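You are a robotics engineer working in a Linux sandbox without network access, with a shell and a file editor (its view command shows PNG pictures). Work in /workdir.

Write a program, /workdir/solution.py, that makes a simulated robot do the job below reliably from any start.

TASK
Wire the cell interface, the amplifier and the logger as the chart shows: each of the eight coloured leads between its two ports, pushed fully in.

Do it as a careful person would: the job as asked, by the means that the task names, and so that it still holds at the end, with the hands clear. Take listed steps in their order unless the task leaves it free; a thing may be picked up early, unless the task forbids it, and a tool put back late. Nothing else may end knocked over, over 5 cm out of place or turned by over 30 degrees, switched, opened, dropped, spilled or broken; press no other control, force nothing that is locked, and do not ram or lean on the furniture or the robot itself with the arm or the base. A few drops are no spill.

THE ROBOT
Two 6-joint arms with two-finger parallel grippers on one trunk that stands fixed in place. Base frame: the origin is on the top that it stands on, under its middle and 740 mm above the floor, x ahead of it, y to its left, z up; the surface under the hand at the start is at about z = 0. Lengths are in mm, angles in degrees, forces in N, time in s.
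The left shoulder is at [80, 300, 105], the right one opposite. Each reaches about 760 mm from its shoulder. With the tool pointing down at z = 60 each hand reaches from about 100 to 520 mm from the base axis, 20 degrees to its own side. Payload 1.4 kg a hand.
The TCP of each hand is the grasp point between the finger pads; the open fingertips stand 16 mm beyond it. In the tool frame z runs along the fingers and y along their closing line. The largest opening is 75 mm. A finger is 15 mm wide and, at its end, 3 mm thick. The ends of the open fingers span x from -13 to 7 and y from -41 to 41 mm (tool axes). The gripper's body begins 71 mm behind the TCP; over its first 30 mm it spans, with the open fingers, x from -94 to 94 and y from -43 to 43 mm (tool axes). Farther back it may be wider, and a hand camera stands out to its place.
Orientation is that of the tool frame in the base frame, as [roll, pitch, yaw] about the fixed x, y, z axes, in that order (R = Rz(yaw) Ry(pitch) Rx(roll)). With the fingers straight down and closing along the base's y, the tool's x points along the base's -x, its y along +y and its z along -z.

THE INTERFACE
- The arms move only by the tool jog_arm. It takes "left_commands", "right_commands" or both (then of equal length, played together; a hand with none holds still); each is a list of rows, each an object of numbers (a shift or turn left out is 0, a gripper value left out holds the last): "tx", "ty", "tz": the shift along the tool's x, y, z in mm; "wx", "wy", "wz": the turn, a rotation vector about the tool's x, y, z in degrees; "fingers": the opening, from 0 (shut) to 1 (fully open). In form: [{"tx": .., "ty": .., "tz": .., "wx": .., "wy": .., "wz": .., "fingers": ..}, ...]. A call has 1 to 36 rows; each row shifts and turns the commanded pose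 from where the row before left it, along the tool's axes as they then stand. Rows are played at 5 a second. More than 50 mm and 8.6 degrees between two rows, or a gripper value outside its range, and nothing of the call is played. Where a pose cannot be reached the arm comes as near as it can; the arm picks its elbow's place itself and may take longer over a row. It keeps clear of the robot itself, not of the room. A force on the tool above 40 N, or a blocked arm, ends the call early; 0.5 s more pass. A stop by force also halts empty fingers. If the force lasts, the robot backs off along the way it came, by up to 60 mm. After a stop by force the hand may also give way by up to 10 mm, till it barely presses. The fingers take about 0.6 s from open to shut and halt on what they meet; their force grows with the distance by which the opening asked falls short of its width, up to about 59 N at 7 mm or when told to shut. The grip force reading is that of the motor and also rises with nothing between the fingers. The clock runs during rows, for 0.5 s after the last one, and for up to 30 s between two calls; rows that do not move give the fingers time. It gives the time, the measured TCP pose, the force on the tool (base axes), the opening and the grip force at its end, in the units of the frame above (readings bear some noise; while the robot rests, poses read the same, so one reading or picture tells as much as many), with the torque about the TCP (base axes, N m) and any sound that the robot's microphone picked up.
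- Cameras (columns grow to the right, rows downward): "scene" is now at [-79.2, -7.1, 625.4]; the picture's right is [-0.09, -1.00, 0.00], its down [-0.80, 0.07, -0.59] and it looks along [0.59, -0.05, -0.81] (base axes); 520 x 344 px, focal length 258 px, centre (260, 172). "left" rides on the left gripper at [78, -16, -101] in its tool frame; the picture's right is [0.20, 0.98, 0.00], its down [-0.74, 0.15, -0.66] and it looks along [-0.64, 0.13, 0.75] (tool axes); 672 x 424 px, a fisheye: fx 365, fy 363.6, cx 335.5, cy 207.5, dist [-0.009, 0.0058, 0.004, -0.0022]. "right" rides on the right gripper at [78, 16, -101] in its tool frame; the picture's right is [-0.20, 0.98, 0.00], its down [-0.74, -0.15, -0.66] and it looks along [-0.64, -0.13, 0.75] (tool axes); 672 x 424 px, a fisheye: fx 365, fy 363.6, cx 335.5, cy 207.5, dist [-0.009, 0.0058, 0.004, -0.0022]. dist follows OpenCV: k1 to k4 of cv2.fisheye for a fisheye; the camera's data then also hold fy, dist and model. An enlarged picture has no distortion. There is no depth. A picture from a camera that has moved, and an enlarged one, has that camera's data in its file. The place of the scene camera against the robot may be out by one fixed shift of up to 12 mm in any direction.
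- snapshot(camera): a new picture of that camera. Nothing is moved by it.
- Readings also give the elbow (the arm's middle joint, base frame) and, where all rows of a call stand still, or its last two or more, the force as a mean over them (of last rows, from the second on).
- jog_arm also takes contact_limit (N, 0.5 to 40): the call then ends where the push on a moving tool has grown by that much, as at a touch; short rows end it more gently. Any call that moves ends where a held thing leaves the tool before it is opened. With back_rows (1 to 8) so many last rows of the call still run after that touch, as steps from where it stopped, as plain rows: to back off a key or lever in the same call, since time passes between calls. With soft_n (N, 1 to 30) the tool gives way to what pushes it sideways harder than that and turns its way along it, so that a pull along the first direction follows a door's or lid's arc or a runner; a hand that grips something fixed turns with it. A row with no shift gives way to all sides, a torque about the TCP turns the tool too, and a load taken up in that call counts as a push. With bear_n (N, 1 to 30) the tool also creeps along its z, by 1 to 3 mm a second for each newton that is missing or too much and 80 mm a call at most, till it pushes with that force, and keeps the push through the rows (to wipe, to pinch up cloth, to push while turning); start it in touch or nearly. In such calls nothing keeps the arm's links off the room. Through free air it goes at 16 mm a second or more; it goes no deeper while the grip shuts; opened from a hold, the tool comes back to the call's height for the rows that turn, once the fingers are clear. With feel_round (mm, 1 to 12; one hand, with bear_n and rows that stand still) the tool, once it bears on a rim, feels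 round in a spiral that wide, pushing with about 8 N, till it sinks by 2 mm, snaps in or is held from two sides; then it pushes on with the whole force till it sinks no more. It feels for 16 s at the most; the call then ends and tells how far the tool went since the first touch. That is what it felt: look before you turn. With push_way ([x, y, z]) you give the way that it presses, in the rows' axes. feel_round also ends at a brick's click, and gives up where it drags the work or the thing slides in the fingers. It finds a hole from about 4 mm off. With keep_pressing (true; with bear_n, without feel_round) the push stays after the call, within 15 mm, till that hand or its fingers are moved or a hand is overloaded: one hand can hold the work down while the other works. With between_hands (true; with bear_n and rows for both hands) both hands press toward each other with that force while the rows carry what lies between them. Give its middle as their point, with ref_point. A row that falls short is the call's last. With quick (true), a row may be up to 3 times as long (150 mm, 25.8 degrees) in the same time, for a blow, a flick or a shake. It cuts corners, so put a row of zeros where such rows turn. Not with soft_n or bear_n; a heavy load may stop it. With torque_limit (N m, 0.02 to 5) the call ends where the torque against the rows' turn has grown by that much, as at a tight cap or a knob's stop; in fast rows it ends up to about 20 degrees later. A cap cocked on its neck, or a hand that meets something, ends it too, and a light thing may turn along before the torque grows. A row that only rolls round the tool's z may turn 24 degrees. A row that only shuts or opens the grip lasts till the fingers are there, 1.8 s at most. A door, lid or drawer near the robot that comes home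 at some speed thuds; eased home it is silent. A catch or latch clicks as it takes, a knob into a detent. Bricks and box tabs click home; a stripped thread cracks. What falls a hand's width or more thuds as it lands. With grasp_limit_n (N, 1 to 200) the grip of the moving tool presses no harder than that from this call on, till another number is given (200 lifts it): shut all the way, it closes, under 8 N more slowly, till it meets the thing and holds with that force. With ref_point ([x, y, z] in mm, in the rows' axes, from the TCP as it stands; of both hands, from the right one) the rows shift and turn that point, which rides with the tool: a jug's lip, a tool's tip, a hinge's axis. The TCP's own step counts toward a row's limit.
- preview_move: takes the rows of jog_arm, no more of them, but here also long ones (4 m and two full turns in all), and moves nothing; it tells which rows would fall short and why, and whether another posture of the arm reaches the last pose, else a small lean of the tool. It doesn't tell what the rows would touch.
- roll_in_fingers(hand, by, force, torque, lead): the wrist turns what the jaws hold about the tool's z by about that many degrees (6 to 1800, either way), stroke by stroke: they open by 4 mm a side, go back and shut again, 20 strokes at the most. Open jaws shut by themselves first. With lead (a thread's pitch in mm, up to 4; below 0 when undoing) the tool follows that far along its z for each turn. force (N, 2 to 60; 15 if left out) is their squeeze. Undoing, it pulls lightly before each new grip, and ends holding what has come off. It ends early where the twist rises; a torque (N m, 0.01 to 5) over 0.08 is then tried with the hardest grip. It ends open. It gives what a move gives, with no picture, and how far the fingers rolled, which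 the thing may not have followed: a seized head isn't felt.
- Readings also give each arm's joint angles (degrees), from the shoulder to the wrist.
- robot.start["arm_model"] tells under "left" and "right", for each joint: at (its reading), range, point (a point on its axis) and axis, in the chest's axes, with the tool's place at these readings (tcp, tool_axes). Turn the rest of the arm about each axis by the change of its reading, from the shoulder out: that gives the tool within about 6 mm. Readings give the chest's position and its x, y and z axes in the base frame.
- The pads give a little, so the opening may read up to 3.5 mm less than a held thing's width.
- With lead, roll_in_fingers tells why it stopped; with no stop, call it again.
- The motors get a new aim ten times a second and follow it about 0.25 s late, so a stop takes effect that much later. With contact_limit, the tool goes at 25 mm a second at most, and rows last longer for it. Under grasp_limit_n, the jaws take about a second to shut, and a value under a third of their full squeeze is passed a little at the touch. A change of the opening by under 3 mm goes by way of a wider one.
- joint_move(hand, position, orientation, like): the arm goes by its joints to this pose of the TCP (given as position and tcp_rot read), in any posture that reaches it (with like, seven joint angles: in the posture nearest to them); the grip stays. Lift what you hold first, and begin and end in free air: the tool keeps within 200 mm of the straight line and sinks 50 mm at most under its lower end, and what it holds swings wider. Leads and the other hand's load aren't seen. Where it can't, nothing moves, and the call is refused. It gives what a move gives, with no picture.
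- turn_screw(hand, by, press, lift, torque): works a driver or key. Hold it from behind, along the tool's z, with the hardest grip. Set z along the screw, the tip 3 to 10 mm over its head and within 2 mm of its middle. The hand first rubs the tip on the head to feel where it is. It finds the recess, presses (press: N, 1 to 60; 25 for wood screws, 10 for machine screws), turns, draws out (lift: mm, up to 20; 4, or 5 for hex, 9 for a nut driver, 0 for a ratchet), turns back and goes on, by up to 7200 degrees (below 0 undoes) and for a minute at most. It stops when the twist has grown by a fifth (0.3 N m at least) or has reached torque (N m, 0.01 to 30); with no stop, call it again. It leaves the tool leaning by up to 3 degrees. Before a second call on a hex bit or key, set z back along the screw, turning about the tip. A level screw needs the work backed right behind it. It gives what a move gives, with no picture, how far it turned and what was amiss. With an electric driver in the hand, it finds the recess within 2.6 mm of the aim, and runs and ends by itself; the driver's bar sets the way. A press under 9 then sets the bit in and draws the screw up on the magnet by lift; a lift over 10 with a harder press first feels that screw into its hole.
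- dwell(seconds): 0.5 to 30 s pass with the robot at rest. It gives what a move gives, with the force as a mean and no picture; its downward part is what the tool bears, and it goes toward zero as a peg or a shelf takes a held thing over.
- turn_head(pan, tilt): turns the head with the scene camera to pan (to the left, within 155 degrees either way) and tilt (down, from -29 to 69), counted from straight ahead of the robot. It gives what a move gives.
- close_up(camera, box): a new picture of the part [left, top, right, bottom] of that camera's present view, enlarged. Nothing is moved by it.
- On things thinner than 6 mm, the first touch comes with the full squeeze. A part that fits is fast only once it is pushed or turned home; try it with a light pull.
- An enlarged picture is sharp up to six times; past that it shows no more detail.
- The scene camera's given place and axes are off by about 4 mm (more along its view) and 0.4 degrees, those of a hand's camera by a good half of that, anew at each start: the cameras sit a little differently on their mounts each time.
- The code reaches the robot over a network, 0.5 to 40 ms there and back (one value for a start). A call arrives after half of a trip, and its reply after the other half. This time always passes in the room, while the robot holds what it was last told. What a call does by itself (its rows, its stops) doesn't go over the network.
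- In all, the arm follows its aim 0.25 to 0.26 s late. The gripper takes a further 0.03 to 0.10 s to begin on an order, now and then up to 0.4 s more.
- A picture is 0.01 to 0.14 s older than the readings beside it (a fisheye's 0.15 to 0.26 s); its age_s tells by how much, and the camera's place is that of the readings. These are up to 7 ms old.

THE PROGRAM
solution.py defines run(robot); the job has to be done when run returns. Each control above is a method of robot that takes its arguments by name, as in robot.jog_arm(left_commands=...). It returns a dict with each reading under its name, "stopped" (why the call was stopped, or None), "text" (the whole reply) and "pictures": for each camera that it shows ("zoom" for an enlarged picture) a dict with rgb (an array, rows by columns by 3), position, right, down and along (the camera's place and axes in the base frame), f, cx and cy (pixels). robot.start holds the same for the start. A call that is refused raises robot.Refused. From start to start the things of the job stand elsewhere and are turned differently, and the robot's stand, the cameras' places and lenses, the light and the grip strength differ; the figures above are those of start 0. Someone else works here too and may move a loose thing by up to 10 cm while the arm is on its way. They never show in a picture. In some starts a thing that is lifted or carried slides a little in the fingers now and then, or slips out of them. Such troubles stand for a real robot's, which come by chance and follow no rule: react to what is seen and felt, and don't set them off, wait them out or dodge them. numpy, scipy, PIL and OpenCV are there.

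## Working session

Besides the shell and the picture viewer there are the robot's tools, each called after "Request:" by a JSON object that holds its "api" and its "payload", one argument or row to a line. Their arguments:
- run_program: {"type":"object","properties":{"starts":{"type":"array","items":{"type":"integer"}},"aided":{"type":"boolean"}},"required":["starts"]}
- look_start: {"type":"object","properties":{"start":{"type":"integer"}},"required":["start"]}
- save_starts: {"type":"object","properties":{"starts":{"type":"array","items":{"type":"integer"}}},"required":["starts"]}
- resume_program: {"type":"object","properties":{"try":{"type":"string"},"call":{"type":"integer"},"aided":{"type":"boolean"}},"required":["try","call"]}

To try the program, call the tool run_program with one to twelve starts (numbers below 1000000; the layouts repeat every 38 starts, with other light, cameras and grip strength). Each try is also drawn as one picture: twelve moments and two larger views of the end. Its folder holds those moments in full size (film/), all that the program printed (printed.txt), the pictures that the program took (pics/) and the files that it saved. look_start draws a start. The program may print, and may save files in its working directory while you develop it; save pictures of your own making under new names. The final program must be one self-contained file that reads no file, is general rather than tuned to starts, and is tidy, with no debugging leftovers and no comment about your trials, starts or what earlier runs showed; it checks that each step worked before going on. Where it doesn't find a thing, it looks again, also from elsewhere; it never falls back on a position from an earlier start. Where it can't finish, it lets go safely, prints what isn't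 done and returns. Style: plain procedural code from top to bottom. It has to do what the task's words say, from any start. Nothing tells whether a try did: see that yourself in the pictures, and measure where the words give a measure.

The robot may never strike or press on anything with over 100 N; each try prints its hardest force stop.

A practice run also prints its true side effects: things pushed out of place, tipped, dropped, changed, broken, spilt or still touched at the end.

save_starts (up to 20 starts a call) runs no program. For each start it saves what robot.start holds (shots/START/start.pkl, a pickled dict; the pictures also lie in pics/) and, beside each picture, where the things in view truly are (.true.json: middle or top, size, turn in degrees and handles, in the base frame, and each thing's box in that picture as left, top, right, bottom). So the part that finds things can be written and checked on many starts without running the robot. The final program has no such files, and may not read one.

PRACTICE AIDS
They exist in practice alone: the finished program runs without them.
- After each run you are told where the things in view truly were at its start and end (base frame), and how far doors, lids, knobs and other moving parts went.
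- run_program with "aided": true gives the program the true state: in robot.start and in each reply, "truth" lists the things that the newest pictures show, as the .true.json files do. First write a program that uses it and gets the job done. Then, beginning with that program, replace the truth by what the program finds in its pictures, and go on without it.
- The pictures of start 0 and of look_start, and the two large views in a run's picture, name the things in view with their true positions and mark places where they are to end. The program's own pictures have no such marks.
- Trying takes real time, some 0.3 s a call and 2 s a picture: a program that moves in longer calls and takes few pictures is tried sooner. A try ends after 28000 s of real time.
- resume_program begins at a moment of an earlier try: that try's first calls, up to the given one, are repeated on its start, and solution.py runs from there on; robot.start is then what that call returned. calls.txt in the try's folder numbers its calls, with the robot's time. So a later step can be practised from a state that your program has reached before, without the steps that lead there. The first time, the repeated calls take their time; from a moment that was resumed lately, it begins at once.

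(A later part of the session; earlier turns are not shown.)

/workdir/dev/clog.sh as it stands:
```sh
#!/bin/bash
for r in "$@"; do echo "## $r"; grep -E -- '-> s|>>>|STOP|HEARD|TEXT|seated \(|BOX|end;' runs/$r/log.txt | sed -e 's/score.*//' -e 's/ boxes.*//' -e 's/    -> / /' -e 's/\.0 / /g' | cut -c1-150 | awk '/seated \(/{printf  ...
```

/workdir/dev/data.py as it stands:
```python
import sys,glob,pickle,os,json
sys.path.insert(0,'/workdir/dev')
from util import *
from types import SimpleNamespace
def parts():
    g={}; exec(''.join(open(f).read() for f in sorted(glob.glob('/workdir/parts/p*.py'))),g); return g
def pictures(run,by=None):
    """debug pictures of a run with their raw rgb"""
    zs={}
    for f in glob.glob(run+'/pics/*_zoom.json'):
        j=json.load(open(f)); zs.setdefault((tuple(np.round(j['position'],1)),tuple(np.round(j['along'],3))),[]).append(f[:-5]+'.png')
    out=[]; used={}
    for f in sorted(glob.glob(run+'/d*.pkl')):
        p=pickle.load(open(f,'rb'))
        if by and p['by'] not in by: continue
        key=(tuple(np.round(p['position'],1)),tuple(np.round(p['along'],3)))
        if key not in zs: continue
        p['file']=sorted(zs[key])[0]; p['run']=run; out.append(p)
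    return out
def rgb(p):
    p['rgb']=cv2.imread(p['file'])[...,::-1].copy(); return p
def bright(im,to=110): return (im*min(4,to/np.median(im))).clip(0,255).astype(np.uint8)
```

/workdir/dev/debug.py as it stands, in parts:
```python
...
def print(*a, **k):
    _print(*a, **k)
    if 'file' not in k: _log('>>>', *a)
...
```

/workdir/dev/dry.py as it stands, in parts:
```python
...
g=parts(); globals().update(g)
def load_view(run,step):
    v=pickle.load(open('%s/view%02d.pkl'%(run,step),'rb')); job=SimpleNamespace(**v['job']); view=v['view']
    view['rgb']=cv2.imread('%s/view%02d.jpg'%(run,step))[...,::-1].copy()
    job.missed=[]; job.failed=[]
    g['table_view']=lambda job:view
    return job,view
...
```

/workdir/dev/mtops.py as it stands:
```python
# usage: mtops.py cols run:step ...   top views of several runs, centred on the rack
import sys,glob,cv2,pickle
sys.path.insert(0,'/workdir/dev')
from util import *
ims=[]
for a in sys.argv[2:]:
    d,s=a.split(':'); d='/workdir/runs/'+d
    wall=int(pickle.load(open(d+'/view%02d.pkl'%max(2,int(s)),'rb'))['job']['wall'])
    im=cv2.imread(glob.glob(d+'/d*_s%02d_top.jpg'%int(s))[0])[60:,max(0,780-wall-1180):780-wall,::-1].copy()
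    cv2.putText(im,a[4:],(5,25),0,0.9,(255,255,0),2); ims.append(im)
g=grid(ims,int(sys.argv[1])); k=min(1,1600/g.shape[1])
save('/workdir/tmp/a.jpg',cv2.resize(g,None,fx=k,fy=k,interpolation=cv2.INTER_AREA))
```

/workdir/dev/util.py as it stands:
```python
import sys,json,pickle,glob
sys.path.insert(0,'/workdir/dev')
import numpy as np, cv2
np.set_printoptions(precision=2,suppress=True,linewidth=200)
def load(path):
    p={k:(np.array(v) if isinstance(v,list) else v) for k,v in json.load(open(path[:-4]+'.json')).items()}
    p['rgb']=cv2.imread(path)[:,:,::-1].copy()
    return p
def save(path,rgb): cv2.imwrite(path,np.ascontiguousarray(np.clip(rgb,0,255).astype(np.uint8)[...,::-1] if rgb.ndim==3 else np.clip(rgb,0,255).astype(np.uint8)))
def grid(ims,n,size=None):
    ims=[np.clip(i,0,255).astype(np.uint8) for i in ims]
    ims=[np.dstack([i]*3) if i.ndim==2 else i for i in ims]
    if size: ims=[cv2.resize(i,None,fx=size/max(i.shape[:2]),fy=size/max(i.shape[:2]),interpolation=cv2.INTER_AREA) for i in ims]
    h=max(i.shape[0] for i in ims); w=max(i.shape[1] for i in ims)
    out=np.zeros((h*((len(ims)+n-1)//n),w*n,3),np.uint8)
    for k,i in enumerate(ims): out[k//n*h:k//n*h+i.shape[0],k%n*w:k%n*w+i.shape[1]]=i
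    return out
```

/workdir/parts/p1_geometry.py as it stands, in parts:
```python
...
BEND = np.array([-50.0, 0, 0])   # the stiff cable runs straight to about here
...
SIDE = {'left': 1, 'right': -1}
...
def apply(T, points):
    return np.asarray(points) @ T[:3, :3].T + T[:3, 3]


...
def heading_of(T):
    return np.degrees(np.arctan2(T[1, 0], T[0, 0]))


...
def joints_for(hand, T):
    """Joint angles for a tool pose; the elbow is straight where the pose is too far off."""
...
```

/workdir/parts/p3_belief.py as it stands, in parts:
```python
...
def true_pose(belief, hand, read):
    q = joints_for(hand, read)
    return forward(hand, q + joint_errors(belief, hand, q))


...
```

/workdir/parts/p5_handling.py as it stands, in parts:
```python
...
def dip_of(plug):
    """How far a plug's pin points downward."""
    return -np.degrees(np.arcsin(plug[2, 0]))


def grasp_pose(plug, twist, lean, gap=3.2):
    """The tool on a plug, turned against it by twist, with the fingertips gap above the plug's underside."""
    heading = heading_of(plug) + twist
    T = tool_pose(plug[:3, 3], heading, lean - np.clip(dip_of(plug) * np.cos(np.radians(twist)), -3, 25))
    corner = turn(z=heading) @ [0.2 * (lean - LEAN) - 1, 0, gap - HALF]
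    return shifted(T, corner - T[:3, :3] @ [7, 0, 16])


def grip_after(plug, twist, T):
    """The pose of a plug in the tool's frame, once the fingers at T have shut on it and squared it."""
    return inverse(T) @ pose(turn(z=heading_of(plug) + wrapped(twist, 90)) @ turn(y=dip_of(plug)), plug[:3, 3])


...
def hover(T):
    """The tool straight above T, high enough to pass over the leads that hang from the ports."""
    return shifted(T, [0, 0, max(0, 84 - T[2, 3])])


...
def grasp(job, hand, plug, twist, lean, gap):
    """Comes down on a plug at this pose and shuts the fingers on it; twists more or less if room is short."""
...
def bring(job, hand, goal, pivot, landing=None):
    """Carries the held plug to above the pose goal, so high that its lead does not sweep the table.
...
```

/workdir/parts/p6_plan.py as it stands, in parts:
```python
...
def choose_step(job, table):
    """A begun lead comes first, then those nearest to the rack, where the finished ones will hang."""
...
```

View /workdir/tmp/a.jpg

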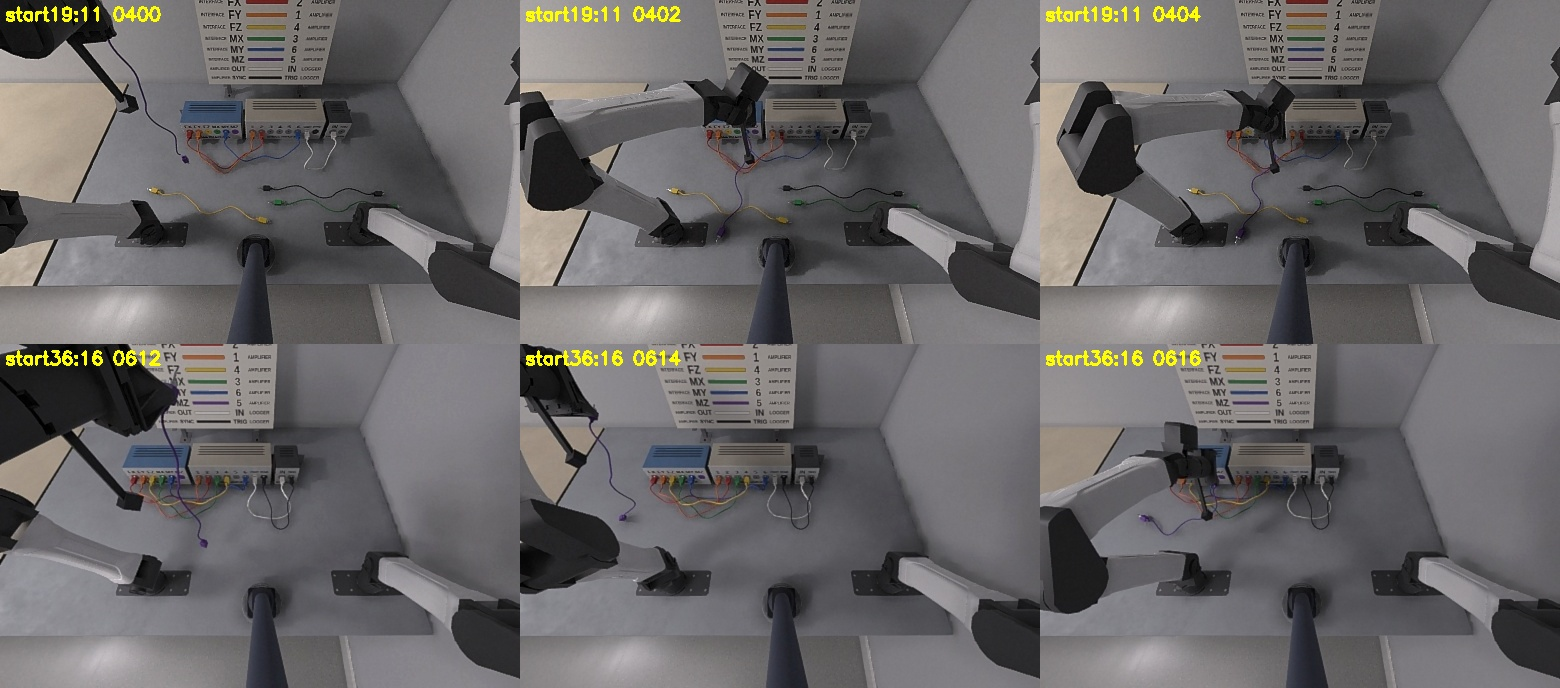

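```bash
cd /workdir && cat > dev/w5.py <<'EOF'
import sys; sys.path.insert(0,'/workdir/dev')
from dry import *
run,step=sys.argv[1].split(':'); job,view=load_view('runs/'+run,int(step)); table=g['survey'](job); s=choose_step(job,table)
print(s.plug.colour,s.port,s.landing[:2,3])
T=grasp_pose(s.plug.pose,*s.grasp); job.grip[s.hand]=grip_after(s.plug.pose,s.grasp[0],T)
g['where']=lambda job,hand:hover(T); job.reply={s.hand+'_gripper_width':13}
def fake(job,hand,aims,*a,**k):
    for i,A in enumerate(aims):
        if i<int(sys.argv[2]) or i%2: continue
        T=true_pose(job.belief,hand,A); P=T@job.grip[hand]
        print(i,'bend',apply(P,BEND).round(),'cam',apply(T,[78,-16*SIDE[hand],-101]).round(),'head %.0f dip %.0f'%(heading_of(P),dip_of(P)),'roll %.0f'%np.degrees(np.arcsin(P[2,1])),joints_for(hand,A).round())
g['play']=fake
bring(job,s.hand,s.goal,s.pivot,s.landing)
EOF
python dev/w5.py 022_start19:11 20
```

```text
purple (0, 5) [334.06 364.07]
20 bend [166.  90. 294.] cam [ 76. 103. 290.] head -18 dip -26 roll 0 [-88. -23.  94.  67. -60. -46.]
22 bend [164.  86. 336.] cam [ 77. 109. 336.] head -25 dip -24 roll -0 [-85. -20.  81.  69. -51. -36.]
24 bend [165.  86. 378.] cam [ 81. 121. 377.] head -32 dip -24 roll -1 [-82. -17.  68.  71. -43. -27.]
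26 bend [166.  90. 417.] cam [ 88. 136. 413.] head -41 dip -26 roll -0 [-80. -13.  55.  74. -35. -17.]
28 bend [189. 120. 420.] cam [105. 153. 405.] head -32 dip -33 roll 1 [-78. -22.  66.  65. -43. -15.]
30 bend [206. 155. 417.] cam [120. 173. 393.] head -22 dip -39 roll -0 [-76. -30.  78.  56. -52. -13.]
32 bend [230. 186. 417.] cam [142. 187. 393.] head -12 dip -39 roll -0 [-66. -30.  78.  56. -52. -13.]
34 bend [247. 220. 417.] cam [160. 205. 393.] head -1 dip -39 roll -0 [-55. -31.  77.  57. -53. -13.]
36 bend [262. 239. 415.] cam [180. 205. 394.] head 13 dip -38 roll -0 [-50. -26.  73.  62. -59. -19.]
38 bend [275. 261. 415.] cam [204. 209. 394.] head 25 dip -38 roll -0 [-44. -21.  69.  67. -66. -26.]
40 bend [287. 284. 417.] cam [229. 219. 393.] head 38 dip -39 roll -0 [-38. -16.  65.  72. -73. -33.]
42 bend [309. 311. 413.] cam [247. 246. 402.] head 36 dip -31 roll 1 [-21. -12.  58.  71. -52. -24.]
44 bend [327. 349. 417.] cam [261. 287. 413.] head 33 dip -26 roll -0 [ -3.  -8.  52.  70. -32. -16.]
46 bend [350. 377. 416.] cam [281. 318. 414.] head 31 dip -25 roll -0 [  7.  -4.  50.  67. -21. -10.]
48 bend [368. 414. 417.] cam [297. 357. 413.] head 28 dip -26 roll -0 [ 16.  -1.  48.  63. -10.  -5.]
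50 bend [369. 414. 383.] cam [296. 361. 389.] head 26 dip -19 roll 0 [18. -1. 54. 64. -7. -4.]
52 bend [368. 414. 350.] cam [294. 364. 366.] head 24 dip -13 roll 0 [19. -1. 60. 64. -3. -3.]
54 bend [361. 368. 346.] cam [285. 322. 362.] head 21 dip -13 roll -0 [10. -5. 65. 64. -8. -7.]
56 bend [354. 329. 338.] cam [275. 287. 355.] head 18 dip -13 roll -0 [  2.  -9.  70.  63. -12. -10.]
58 bend [348. 296. 328.] cam [268. 257. 344.] head 16 dip -13 roll -0 [ -6. -11.  75.  62. -17. -14.]
60 bend [343. 263. 312.] cam [261. 227. 334.] head 13 dip -10 roll -0 [-13. -11.  76.  64. -19. -18.]
62 bend [336. 229. 293.] cam [257. 198. 324.] head 11 dip -3 roll -0 [-19.  -7.  75.  69. -20. -23.]
64 bend [331. 196. 269.] cam [253. 167. 305.] head 9 dip 0 roll -0 [-25.  -5.  78.  68. -21. -27.]
66 bend [325. 162. 237.] cam [245. 137. 272.] head 6 dip 0 roll -0 [-32.  -6.  87.  62. -24. -31.]
68 bend [323. 133. 201.] cam [242. 111. 234.] head 4 dip -2 roll 0 [-38.  -6.  96.  53. -27. -33.]
70 bend [325. 110. 164.] cam [241.  90. 191.] head 3 dip -6 roll 1 [-42.  -6. 106.  41. -31. -35.]
72 bend [319.  92. 126.] cam [233.  73. 148.] head 2 dip -9 roll 0 [-47.  -6. 116.  29. -35. -36.]
74 bend [307.  79.  90.] cam [220.  62. 106.] head 0 dip -13 roll 0 [-52.  -6. 125.  18. -40. -37.]
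76 bend [307.  79.  71.] cam [225.  62. 107.] head 0 dip 0 roll 0 [-47.   1. 118.  27. -28. -39.]
```

```bash
cd /workdir && for r in 022_start6 022_start13 022_start3 022_start0; do dev/clog.sh $r | cut -c1-150 | grep -B1 -A1 -E '>>>|STOP|BOX|HEARD|##' | grep -v -E '^--|end;'; done; grep '== step' runs/022_start6/log.txt | tail -3
```

```text
## 022_start6

[240 t340] s7 black [ 272. -138.] 84 right grasp 0 42 cost 2561 port (1, 7) land 342 -517 -56 cpu 4.2
[242 t352] >>> black lead: the plug is not where it was
[253 t360] s8 green [ 225. -232.] 102 right grasp 0 42 cost 2795 port (1, 2) land 288 -319 -70 cpu 6.2 =>13.43
[513 t738] s15 white [ 214. -555.] -72 right grasp 0 42 cost 0 port (1, 6)  cpu 3.1
[528 t768] >>> white lead: the plug is not seen well in the fingers
[543 t786] s16 white [ 189. -490.] -90 right grasp 0 42 cost 174 port (1, 6)  cpu 3.3 =>13.22
[578 t836] s17 black [ 282. -272.] 48 right grasp -24 42 cost 679 port (2, 1)  cpu 2.1
[580 t845] >>> black lead: the plug is not where it was
[591 t853] s18 red [172. 244.] 75 right grasp 0 42 cost 3416 port (1, 1) land 214 -253 -91 cpu 2.7 =>13.36
[714 t1018] s21 yellow [290. 370.] 63 left grasp 0 42 cost 1 port (1, 3)  cpu 2.1 =>13.04
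[754 t1070] >>> not done, or not seen to be fully in: black
## 022_start13

[248 t351] s7 white [240. 188.] 111 right grasp 0 42 cost 45 port (2, 0)  cpu 2.9
[263 t382] >>> white lead: the plug is not seen well in the fingers
[278 t399] s8 white [ 384. -338.] -39 right grasp 0 42 cost 242 port (2, 0)  cpu 2.5
[280 t409] >>> white lead: the plug is not where it was
[291 t418] s9 white [ 384. -338.] -42 right grasp -24 42 cost 672 port (2, 0)  cpu 2.8 =>13.51
[659 t920] s18 yellow [144.  90.] -87 left grasp 0 42 cost 3288 port (0, 2) land 326 496 63 cpu 1.2
[666 t934] STOP stopped in row 3 (left hand): the force on the tool passed its limit at 50 N (the readings are from after the 
[667 t935] STOP stopped in row 3 (left hand): the force on the tool changed by as much as was asked (hand on the robot's body)
[667 t936] >>> yellow lead: something is under the fingers
[679 t944] s19 yellow [142. 442.] 90 left grasp 24 42 cost 3501 port (0, 2) land 207 480 91 cpu 1.3 =>13.23
[719 t1003] s20 yellow [210. 488.] 81 left grasp 0 42 cost 0 port (1, 3)  cpu 1.8 =>12.88 =>13.58 =>13.21 =>13.38 =>12.99 =>13.31 =>13.22 =>13.06 =>13
[789 t1099] >>> all eight leads are fully in
## 022_start3

[304 t433] s9 white [111. 117.] 123 right grasp 0 42 cost 1 port (2, 0)  cpu 1.9
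[319 t464] >>> white lead: the plug is not seen well in the fingers
[334 t481] s10 white [ 296. -364.] -63 right grasp 0 42 cost 190 port (2, 0)  cpu 1.8
[342 t500] >>> white lead: the fingers shut on 18.2 mm
[354 t508] s11 white [ 272. -368.] -78 right grasp 0 42 cost 368 port (2, 0)  cpu 2.3 =>13.09
[697 t988] s20 green [204. 485.] 96 left grasp 0 42 cost 1 port (1, 2)  cpu 0.8 =>13.05 =>13.45 =>12.55 =>13.34 =>13.54 =>13.38 =>13.47 =>13.36 =>13.1
[768 t1089] >>> all eight leads are fully in
## 022_start0

[552 t749] s15 green [ 164. -462.] -93 right grasp 0 42 cost 3163 port (0, 3) land 207 -59 -84 cpu 2.3
[592 t816] >>> green lead: the panel is not seen well
[607 t833] BOX MOVED 0 [-12.   -7.9  -0.    0.   -0.    2. ]
[607 t833] s16 green [208. -56.] -69 left grasp 0 42 cost 3178 port (0, 3) land 202 391 77 cpu 1.6 =>12.87
[726 t991] s19 purple [234. 306.] 72 right grasp 0 42 cost 0 port (1, 4)  cpu 1.0 =>13.08 =>13.43 =>13.49 =>13.30 =>13.06 =>13.47 =>13.21 =>13.16 =>13
[797 t1086] >>> all eight leads are fully in
[672 t960] == step 20 seated 13 plugs yel(56,-100,-102|2.21) yel(142,246,78|2.17)
[714 t1018] == step 21 seated 14 plugs yel(290,370,63|2.20)
[754 t1070] == step 22 seated 15 plugs 
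```

```bash
cd /workdir && awk '/> s15 /,/> s16 /' runs/022_start0/log.txt | grep -v '== step' | cut -c1-130 | tail -22;  awk '/> s15 /,/> s16 /' runs/022_start6/log.txt | grep -E 'tip|PRESS|>>>' | cut -c1-130; grep -E '== step (7|16|17|18) ' runs/022_start6/log.txt | cut -c1-200; python dev/mtops.py 2 022_start6:7 022_start6:17 022_start6:22 022_start13:18 022_start13:8 022_start3:10
```

```text
[552 t749]    -> s15 green [ 164. -462.] -93 right grasp 0 42 cost 3163 port (0, 3) land 207 -59 -84 cpu 2.3
[554 t759]   lying off [-1.5 -0.5 -0.9 -0.7 -0.4 -0. ] score 0.73
[560 t767]   shut 12.5 off [ 0.9 -0.6 -0.5] z 6.1
[561 t768]   bring pivot [ 177.1 -157.9    7. ]
[567 t783]   port (0, 3) off [ 0.8  0.6  1.4  0.1 -0.1  0.1] share 1.00
[567 t783]   tip [-18.2  -3.5  12.3] rot [-0.7 -0.5  0.1] slip [ 1.5 -1.4 -0.2 -0.5] sh 0.58 1.00
[570 t785]   tip [-5.8 -0.3  1.3] rot [-0.3 -0.2 -0.1] slip [-0.1  0.   0.1 -0.1] sh 0.61 1.00
[573 t788]   tip [-5.5 -0.4 -1.9] rot [-0.5  2.1 -0.1] slip [ 0.  -0.  -0.5  2.3] sh 0.60 1.00
[574 t789]   settle <lambda> 1.0 -> 1.8
[576 t790]   tip [-1.7 -2.3 -2.5] rot [-0.1  0.6 -0.4] slip [ 1.2 -0.1 -0.2  0.1] sh 0.66 0.98
[579 t792]   tip [-5.4 -0.7 -1.8] rot [-0.4  0.8 -0.1] slip [-1.1  0.1  0.3  0.5] sh 0.65 1.00
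[580 t795]   PRESS 8 3  read [ 6.6 -2.3 -2.2] [-0.4  0.5 -0.1] F [-4.7 -1.5 -1.8]
[581 t795]   tip [ 3.1 -0.2 -1.7] rot [-0.5  0.7  0.2] slip [-0.1 -0.   0.   0.1] sh 0.60 0.99
[582 t797]   PRESS -10 -2  read [-15.9  -0.3  -5.5] [-0.8  1.2  0.7] F [ 2.4  4.1 -0.6]
[583 t797]   tip [-12.6  -2.6  -5.6] rot [-0.7  0.7  0.3] slip [ 0.6  0.  -0.2 -0.6] sh 0.68 0.98
[586 t800]   tip [-2.9 -0.9  0.9] rot [ 0.1 -0.  -0.1] slip [ 0.6 -0.1 -0.1 -0. ] sh 0.70 1.00
[589 t802]   tip [-3.4 -1.2  0.5] rot [-0.1  0.2 -0.2] slip [-0.3  0.   0.1  0.1] sh 0.72 0.99
[590 t802] FEEL stopped in row 2 (right hand): it sank and bears again, or is held from two sides; the com
[592 t816] >>> green lead: the panel is not seen well
[592 t816]   bring pivot [201.9  -9.2   7. ]
[607 t833] BOX MOVED 0 [-12.   -7.9  -0.    0.   -0.    2. ]
[607 t833]    -> s16 green [208. -56.] -69 left grasp 0 42 cost 3178 port (0, 3) land 202 391 77 cpu 1.6
[525 t765]   tip [-21.6  -0.3  11.1] rot [-0.5  1.2  0.1] slip [-1.8 -0.1  0.   0.9] sh 0.50 1.00
[528 t768] >>> white lead: the plug is not seen well in the fingers
[240 t340] == step 7 seated 4 plugs bla(272,-138,84|2.09) bla(246,-488,-96|1.74)
[543 t786] == step 16 seated 10 plugs bla(384,42,93|1.41) whi(189,-490,-90|1.84)
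[578 t836] == step 17 seated 11 plugs bla(282,-272,48|1.39)
[591 t853] == step 18 seated 11 plugs red(172,244,75|2.13) red(176,-108,-66|2.13)
```

View /workdir/tmp/a.jpg

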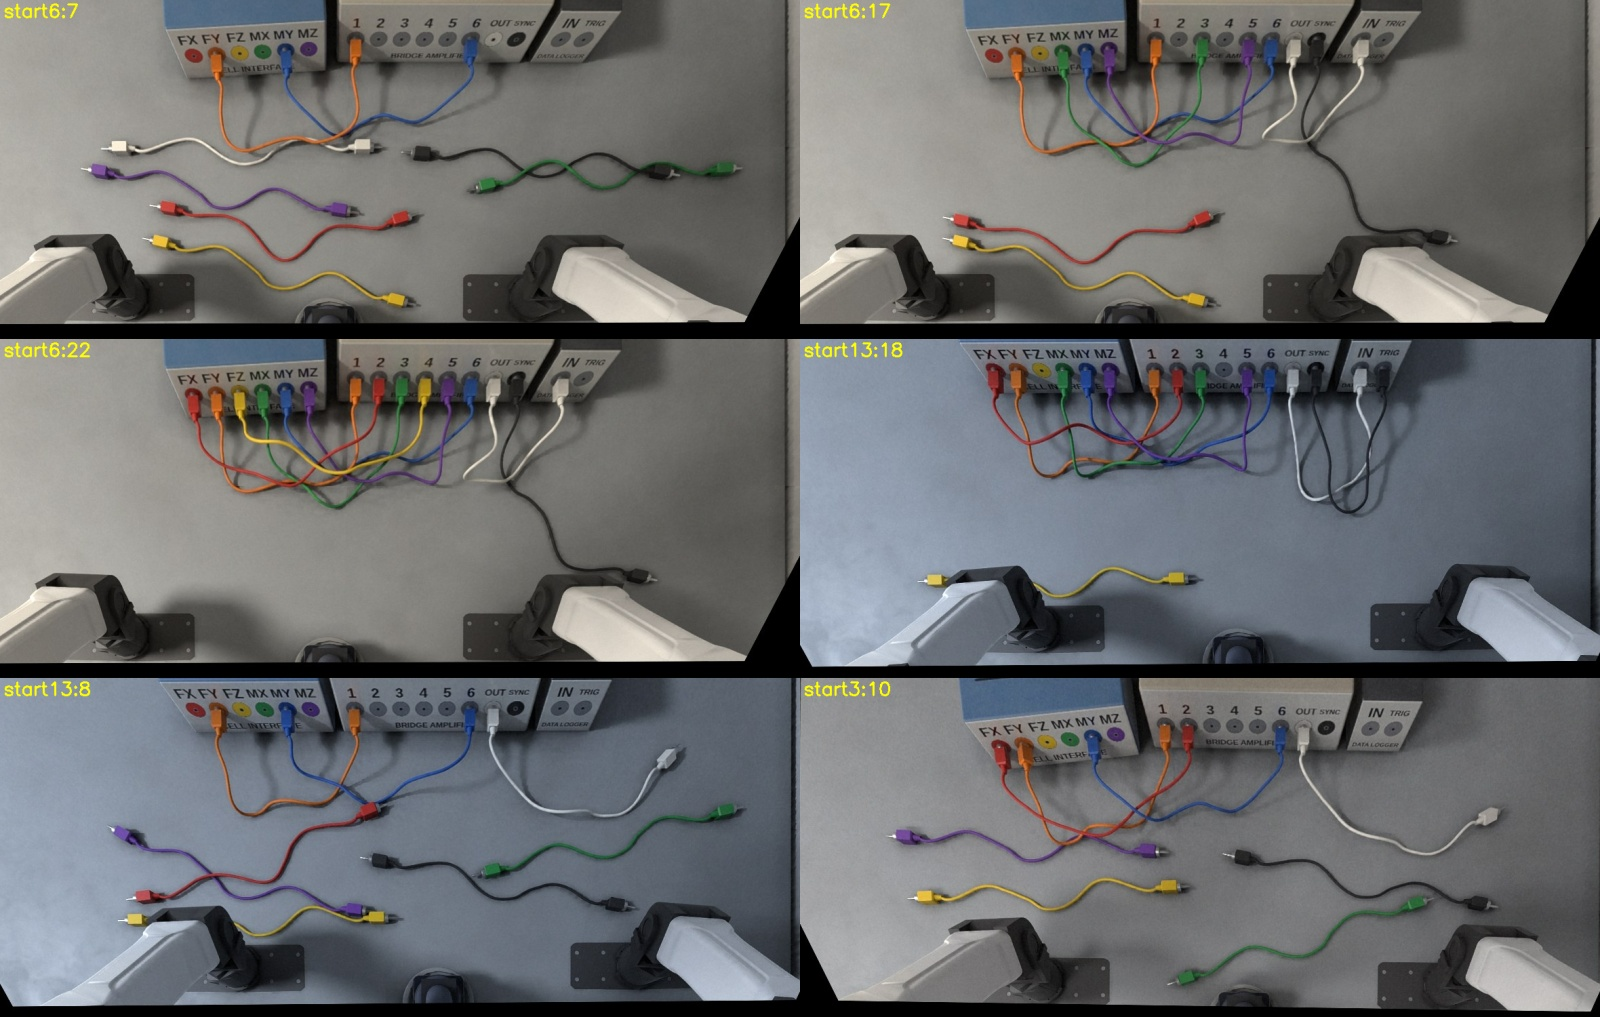

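```bash
cd /workdir && python - <<'EOF'
import re,glob,numpy as np
rows=[]
for f in sorted(glob.glob('runs/02[02]_*/log.txt')):
    L=open(f).read().split('\n')
    for i,l in enumerate(L):
        if 'PRESS 8 3' in l and 'tip' in L[i+1]:
            v=lambda s,k:[float(x) for x in re.search(k+r' \[(.*?)\]',s)[1].split()]
            pre=[x for x in L[i-3:i] if ' tip ' in x][-1]
            nxt=[x for x in L[i+2:i+12] if 'PRESS' in x]
            snap=[x.split()[4] for x in nxt if 'SNAP' in x]
            rows.append((v(L[i+1],'tip'),v(pre,'tip'),v(l,'read'),'OUT' if nxt and 'PRESS -10' in nxt[0] else 'snap@'+(snap[0] if snap else '-'),f[5:-8],l.split()[0]))
print(len(rows),np.percentile([r[0][0] for r in rows],[2,5,10,25,50,75,98]))
for r in sorted(rows,key=lambda r:r[0][0])[:22]: print(*r)
print('deepest',[r[0][0] for r in sorted(rows,key=lambda r:-r[0][0])[:5]])
D=[float(x) for f in glob.glob('runs/022_*/log.txt') for x in re.findall(r'depth ([\d.]+)',open(f).read())]
print(len(D),np.percentile(D,[0,1,5,25,50,75,100]))
EOF
python - <<'EOF'
import sys,glob,pickle,cv2; sys.path.insert(0,'/workdir/dev')
from util import *
ims=[]
for d,c in (('022_start6',525),('022_start6',528),('022_start13',263),('022_start3',319),('022_start6',242),('022_start0',592),('022_start13',280),('022_start13',661)):
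    for f in glob.glob('/workdir/runs/%s/d*.pkl'%d):
        if pickle.load(open(f,'rb'))['call']==c: ims.append(cv2.imread(glob.glob(f[:-4]+'_*.jpg')[0])[...,::-1])
save('/workdir/tmp/a.jpg',grid(ims,4,400))
EOF
```

```text
297 [0.668 3.48  4.    5.4   6.3   7.    8.108]
[-1.4, -2.7, 1.2] [-4.0, 0.5, -1.3] [3.7, 1.5, -0.8] OUT 020_start12 [277
[-0.8, 0.5, -2.8] [-1.7, 0.4, -0.9] [1.2, 1.7, -1.4] OUT 020_start0 [551
[-0.4, 2.1, 0.7] [-2.5, -1.2, -1.8] [4.2, -0.0, 0.2] OUT 022_start13 [351
[-0.1, 0.4, -2.9] [-9.0, 0.8, 0.2] [-3.2, 0.9, -1.0] OUT 020_start36 [549
[0.1, -2.5, -0.6] [-4.5, -0.3, -1.4] [4.5, 0.6, -1.2] OUT 020_start15 [231
[0.3, -0.4, 0.6] [-3.4, 0.4, -0.8] [4.8, 2.4, -0.2] OUT 020_start6 [369
[0.7, -0.5, -1.3] [-4.0, -0.0, -1.2] [1.1, 0.4, -1.1] OUT 020_start36 [463
[1.3, -0.3, -1.0] [-6.8, -0.1, 0.5] [-1.1, 1.8, -2.6] OUT 020_start3 [90
[1.6, 0.2, -1.0] [-3.8, 0.2, -0.9] [0.1, 1.0, -1.8] OUT 020_start36 [92
[2.6, 0.1, -0.9] [-4.3, -0.2, -0.3] [7.5, 2.5, -0.6] OUT 022_start9 [700
[2.7, 0.2, -1.0] [-4.3, -0.1, -0.2] [6.8, 2.8, -0.9] OUT 022_start19 [673
[3.0, -0.4, 0.3] [-5.0, -0.7, -0.8] [6.6, 0.8, -0.2] OUT 022_start19 [64
[3.1, -0.2, -1.7] [-5.4, -0.7, -1.8] [6.6, -2.3, -2.2] OUT 022_start0 [580
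[3.2, -0.7, 0.6] [-4.6, 0.8, 0.4] [7.2, 0.7, 0.8] OUT 022_start6 [211
[3.4, 0.1, -0.7] [-3.4, -0.8, -0.6] [6.6, -1.1, -0.7] OUT 022_start13 [66
[3.5, -0.1, -1.0] [-6.9, 0.9, 0.0] [5.7, -1.0, -0.7] snap@13 022_start19 [631
[3.6, -0.0, 0.3] [-3.1, 1.0, -0.7] [5.3, 1.6, 0.0] snap@16 020_start0 [355
[3.6, -0.0, -1.1] [-4.8, 1.0, -0.6] [6.1, 1.8, -0.7] snap@16 022_start5 [643
[3.6, -0.4, -1.5] [-4.9, 0.3, -0.6] [5.7, 1.6, -1.2] snap@13 022_start8 [593
[3.7, 0.1, 0.3] [-3.1, -0.8, 0.8] [7.4, -2.7, 1.0] snap@13 022_start11 [229
[3.7, 0.0, 0.3] [-4.3, -0.4, -1.5] [5.4, -1.3, -0.7] snap@10 022_start11 [384
[3.7, -0.8, 0.5] [-4.1, 0.9, -0.5] [6.4, 0.3, 0.5] snap@10 022_start36 [659
deepest [8.7, 8.5, 8.5, 8.4, 8.4]
349 [12.19 12.42 12.88 13.2  13.39 13.51 13.83]
```

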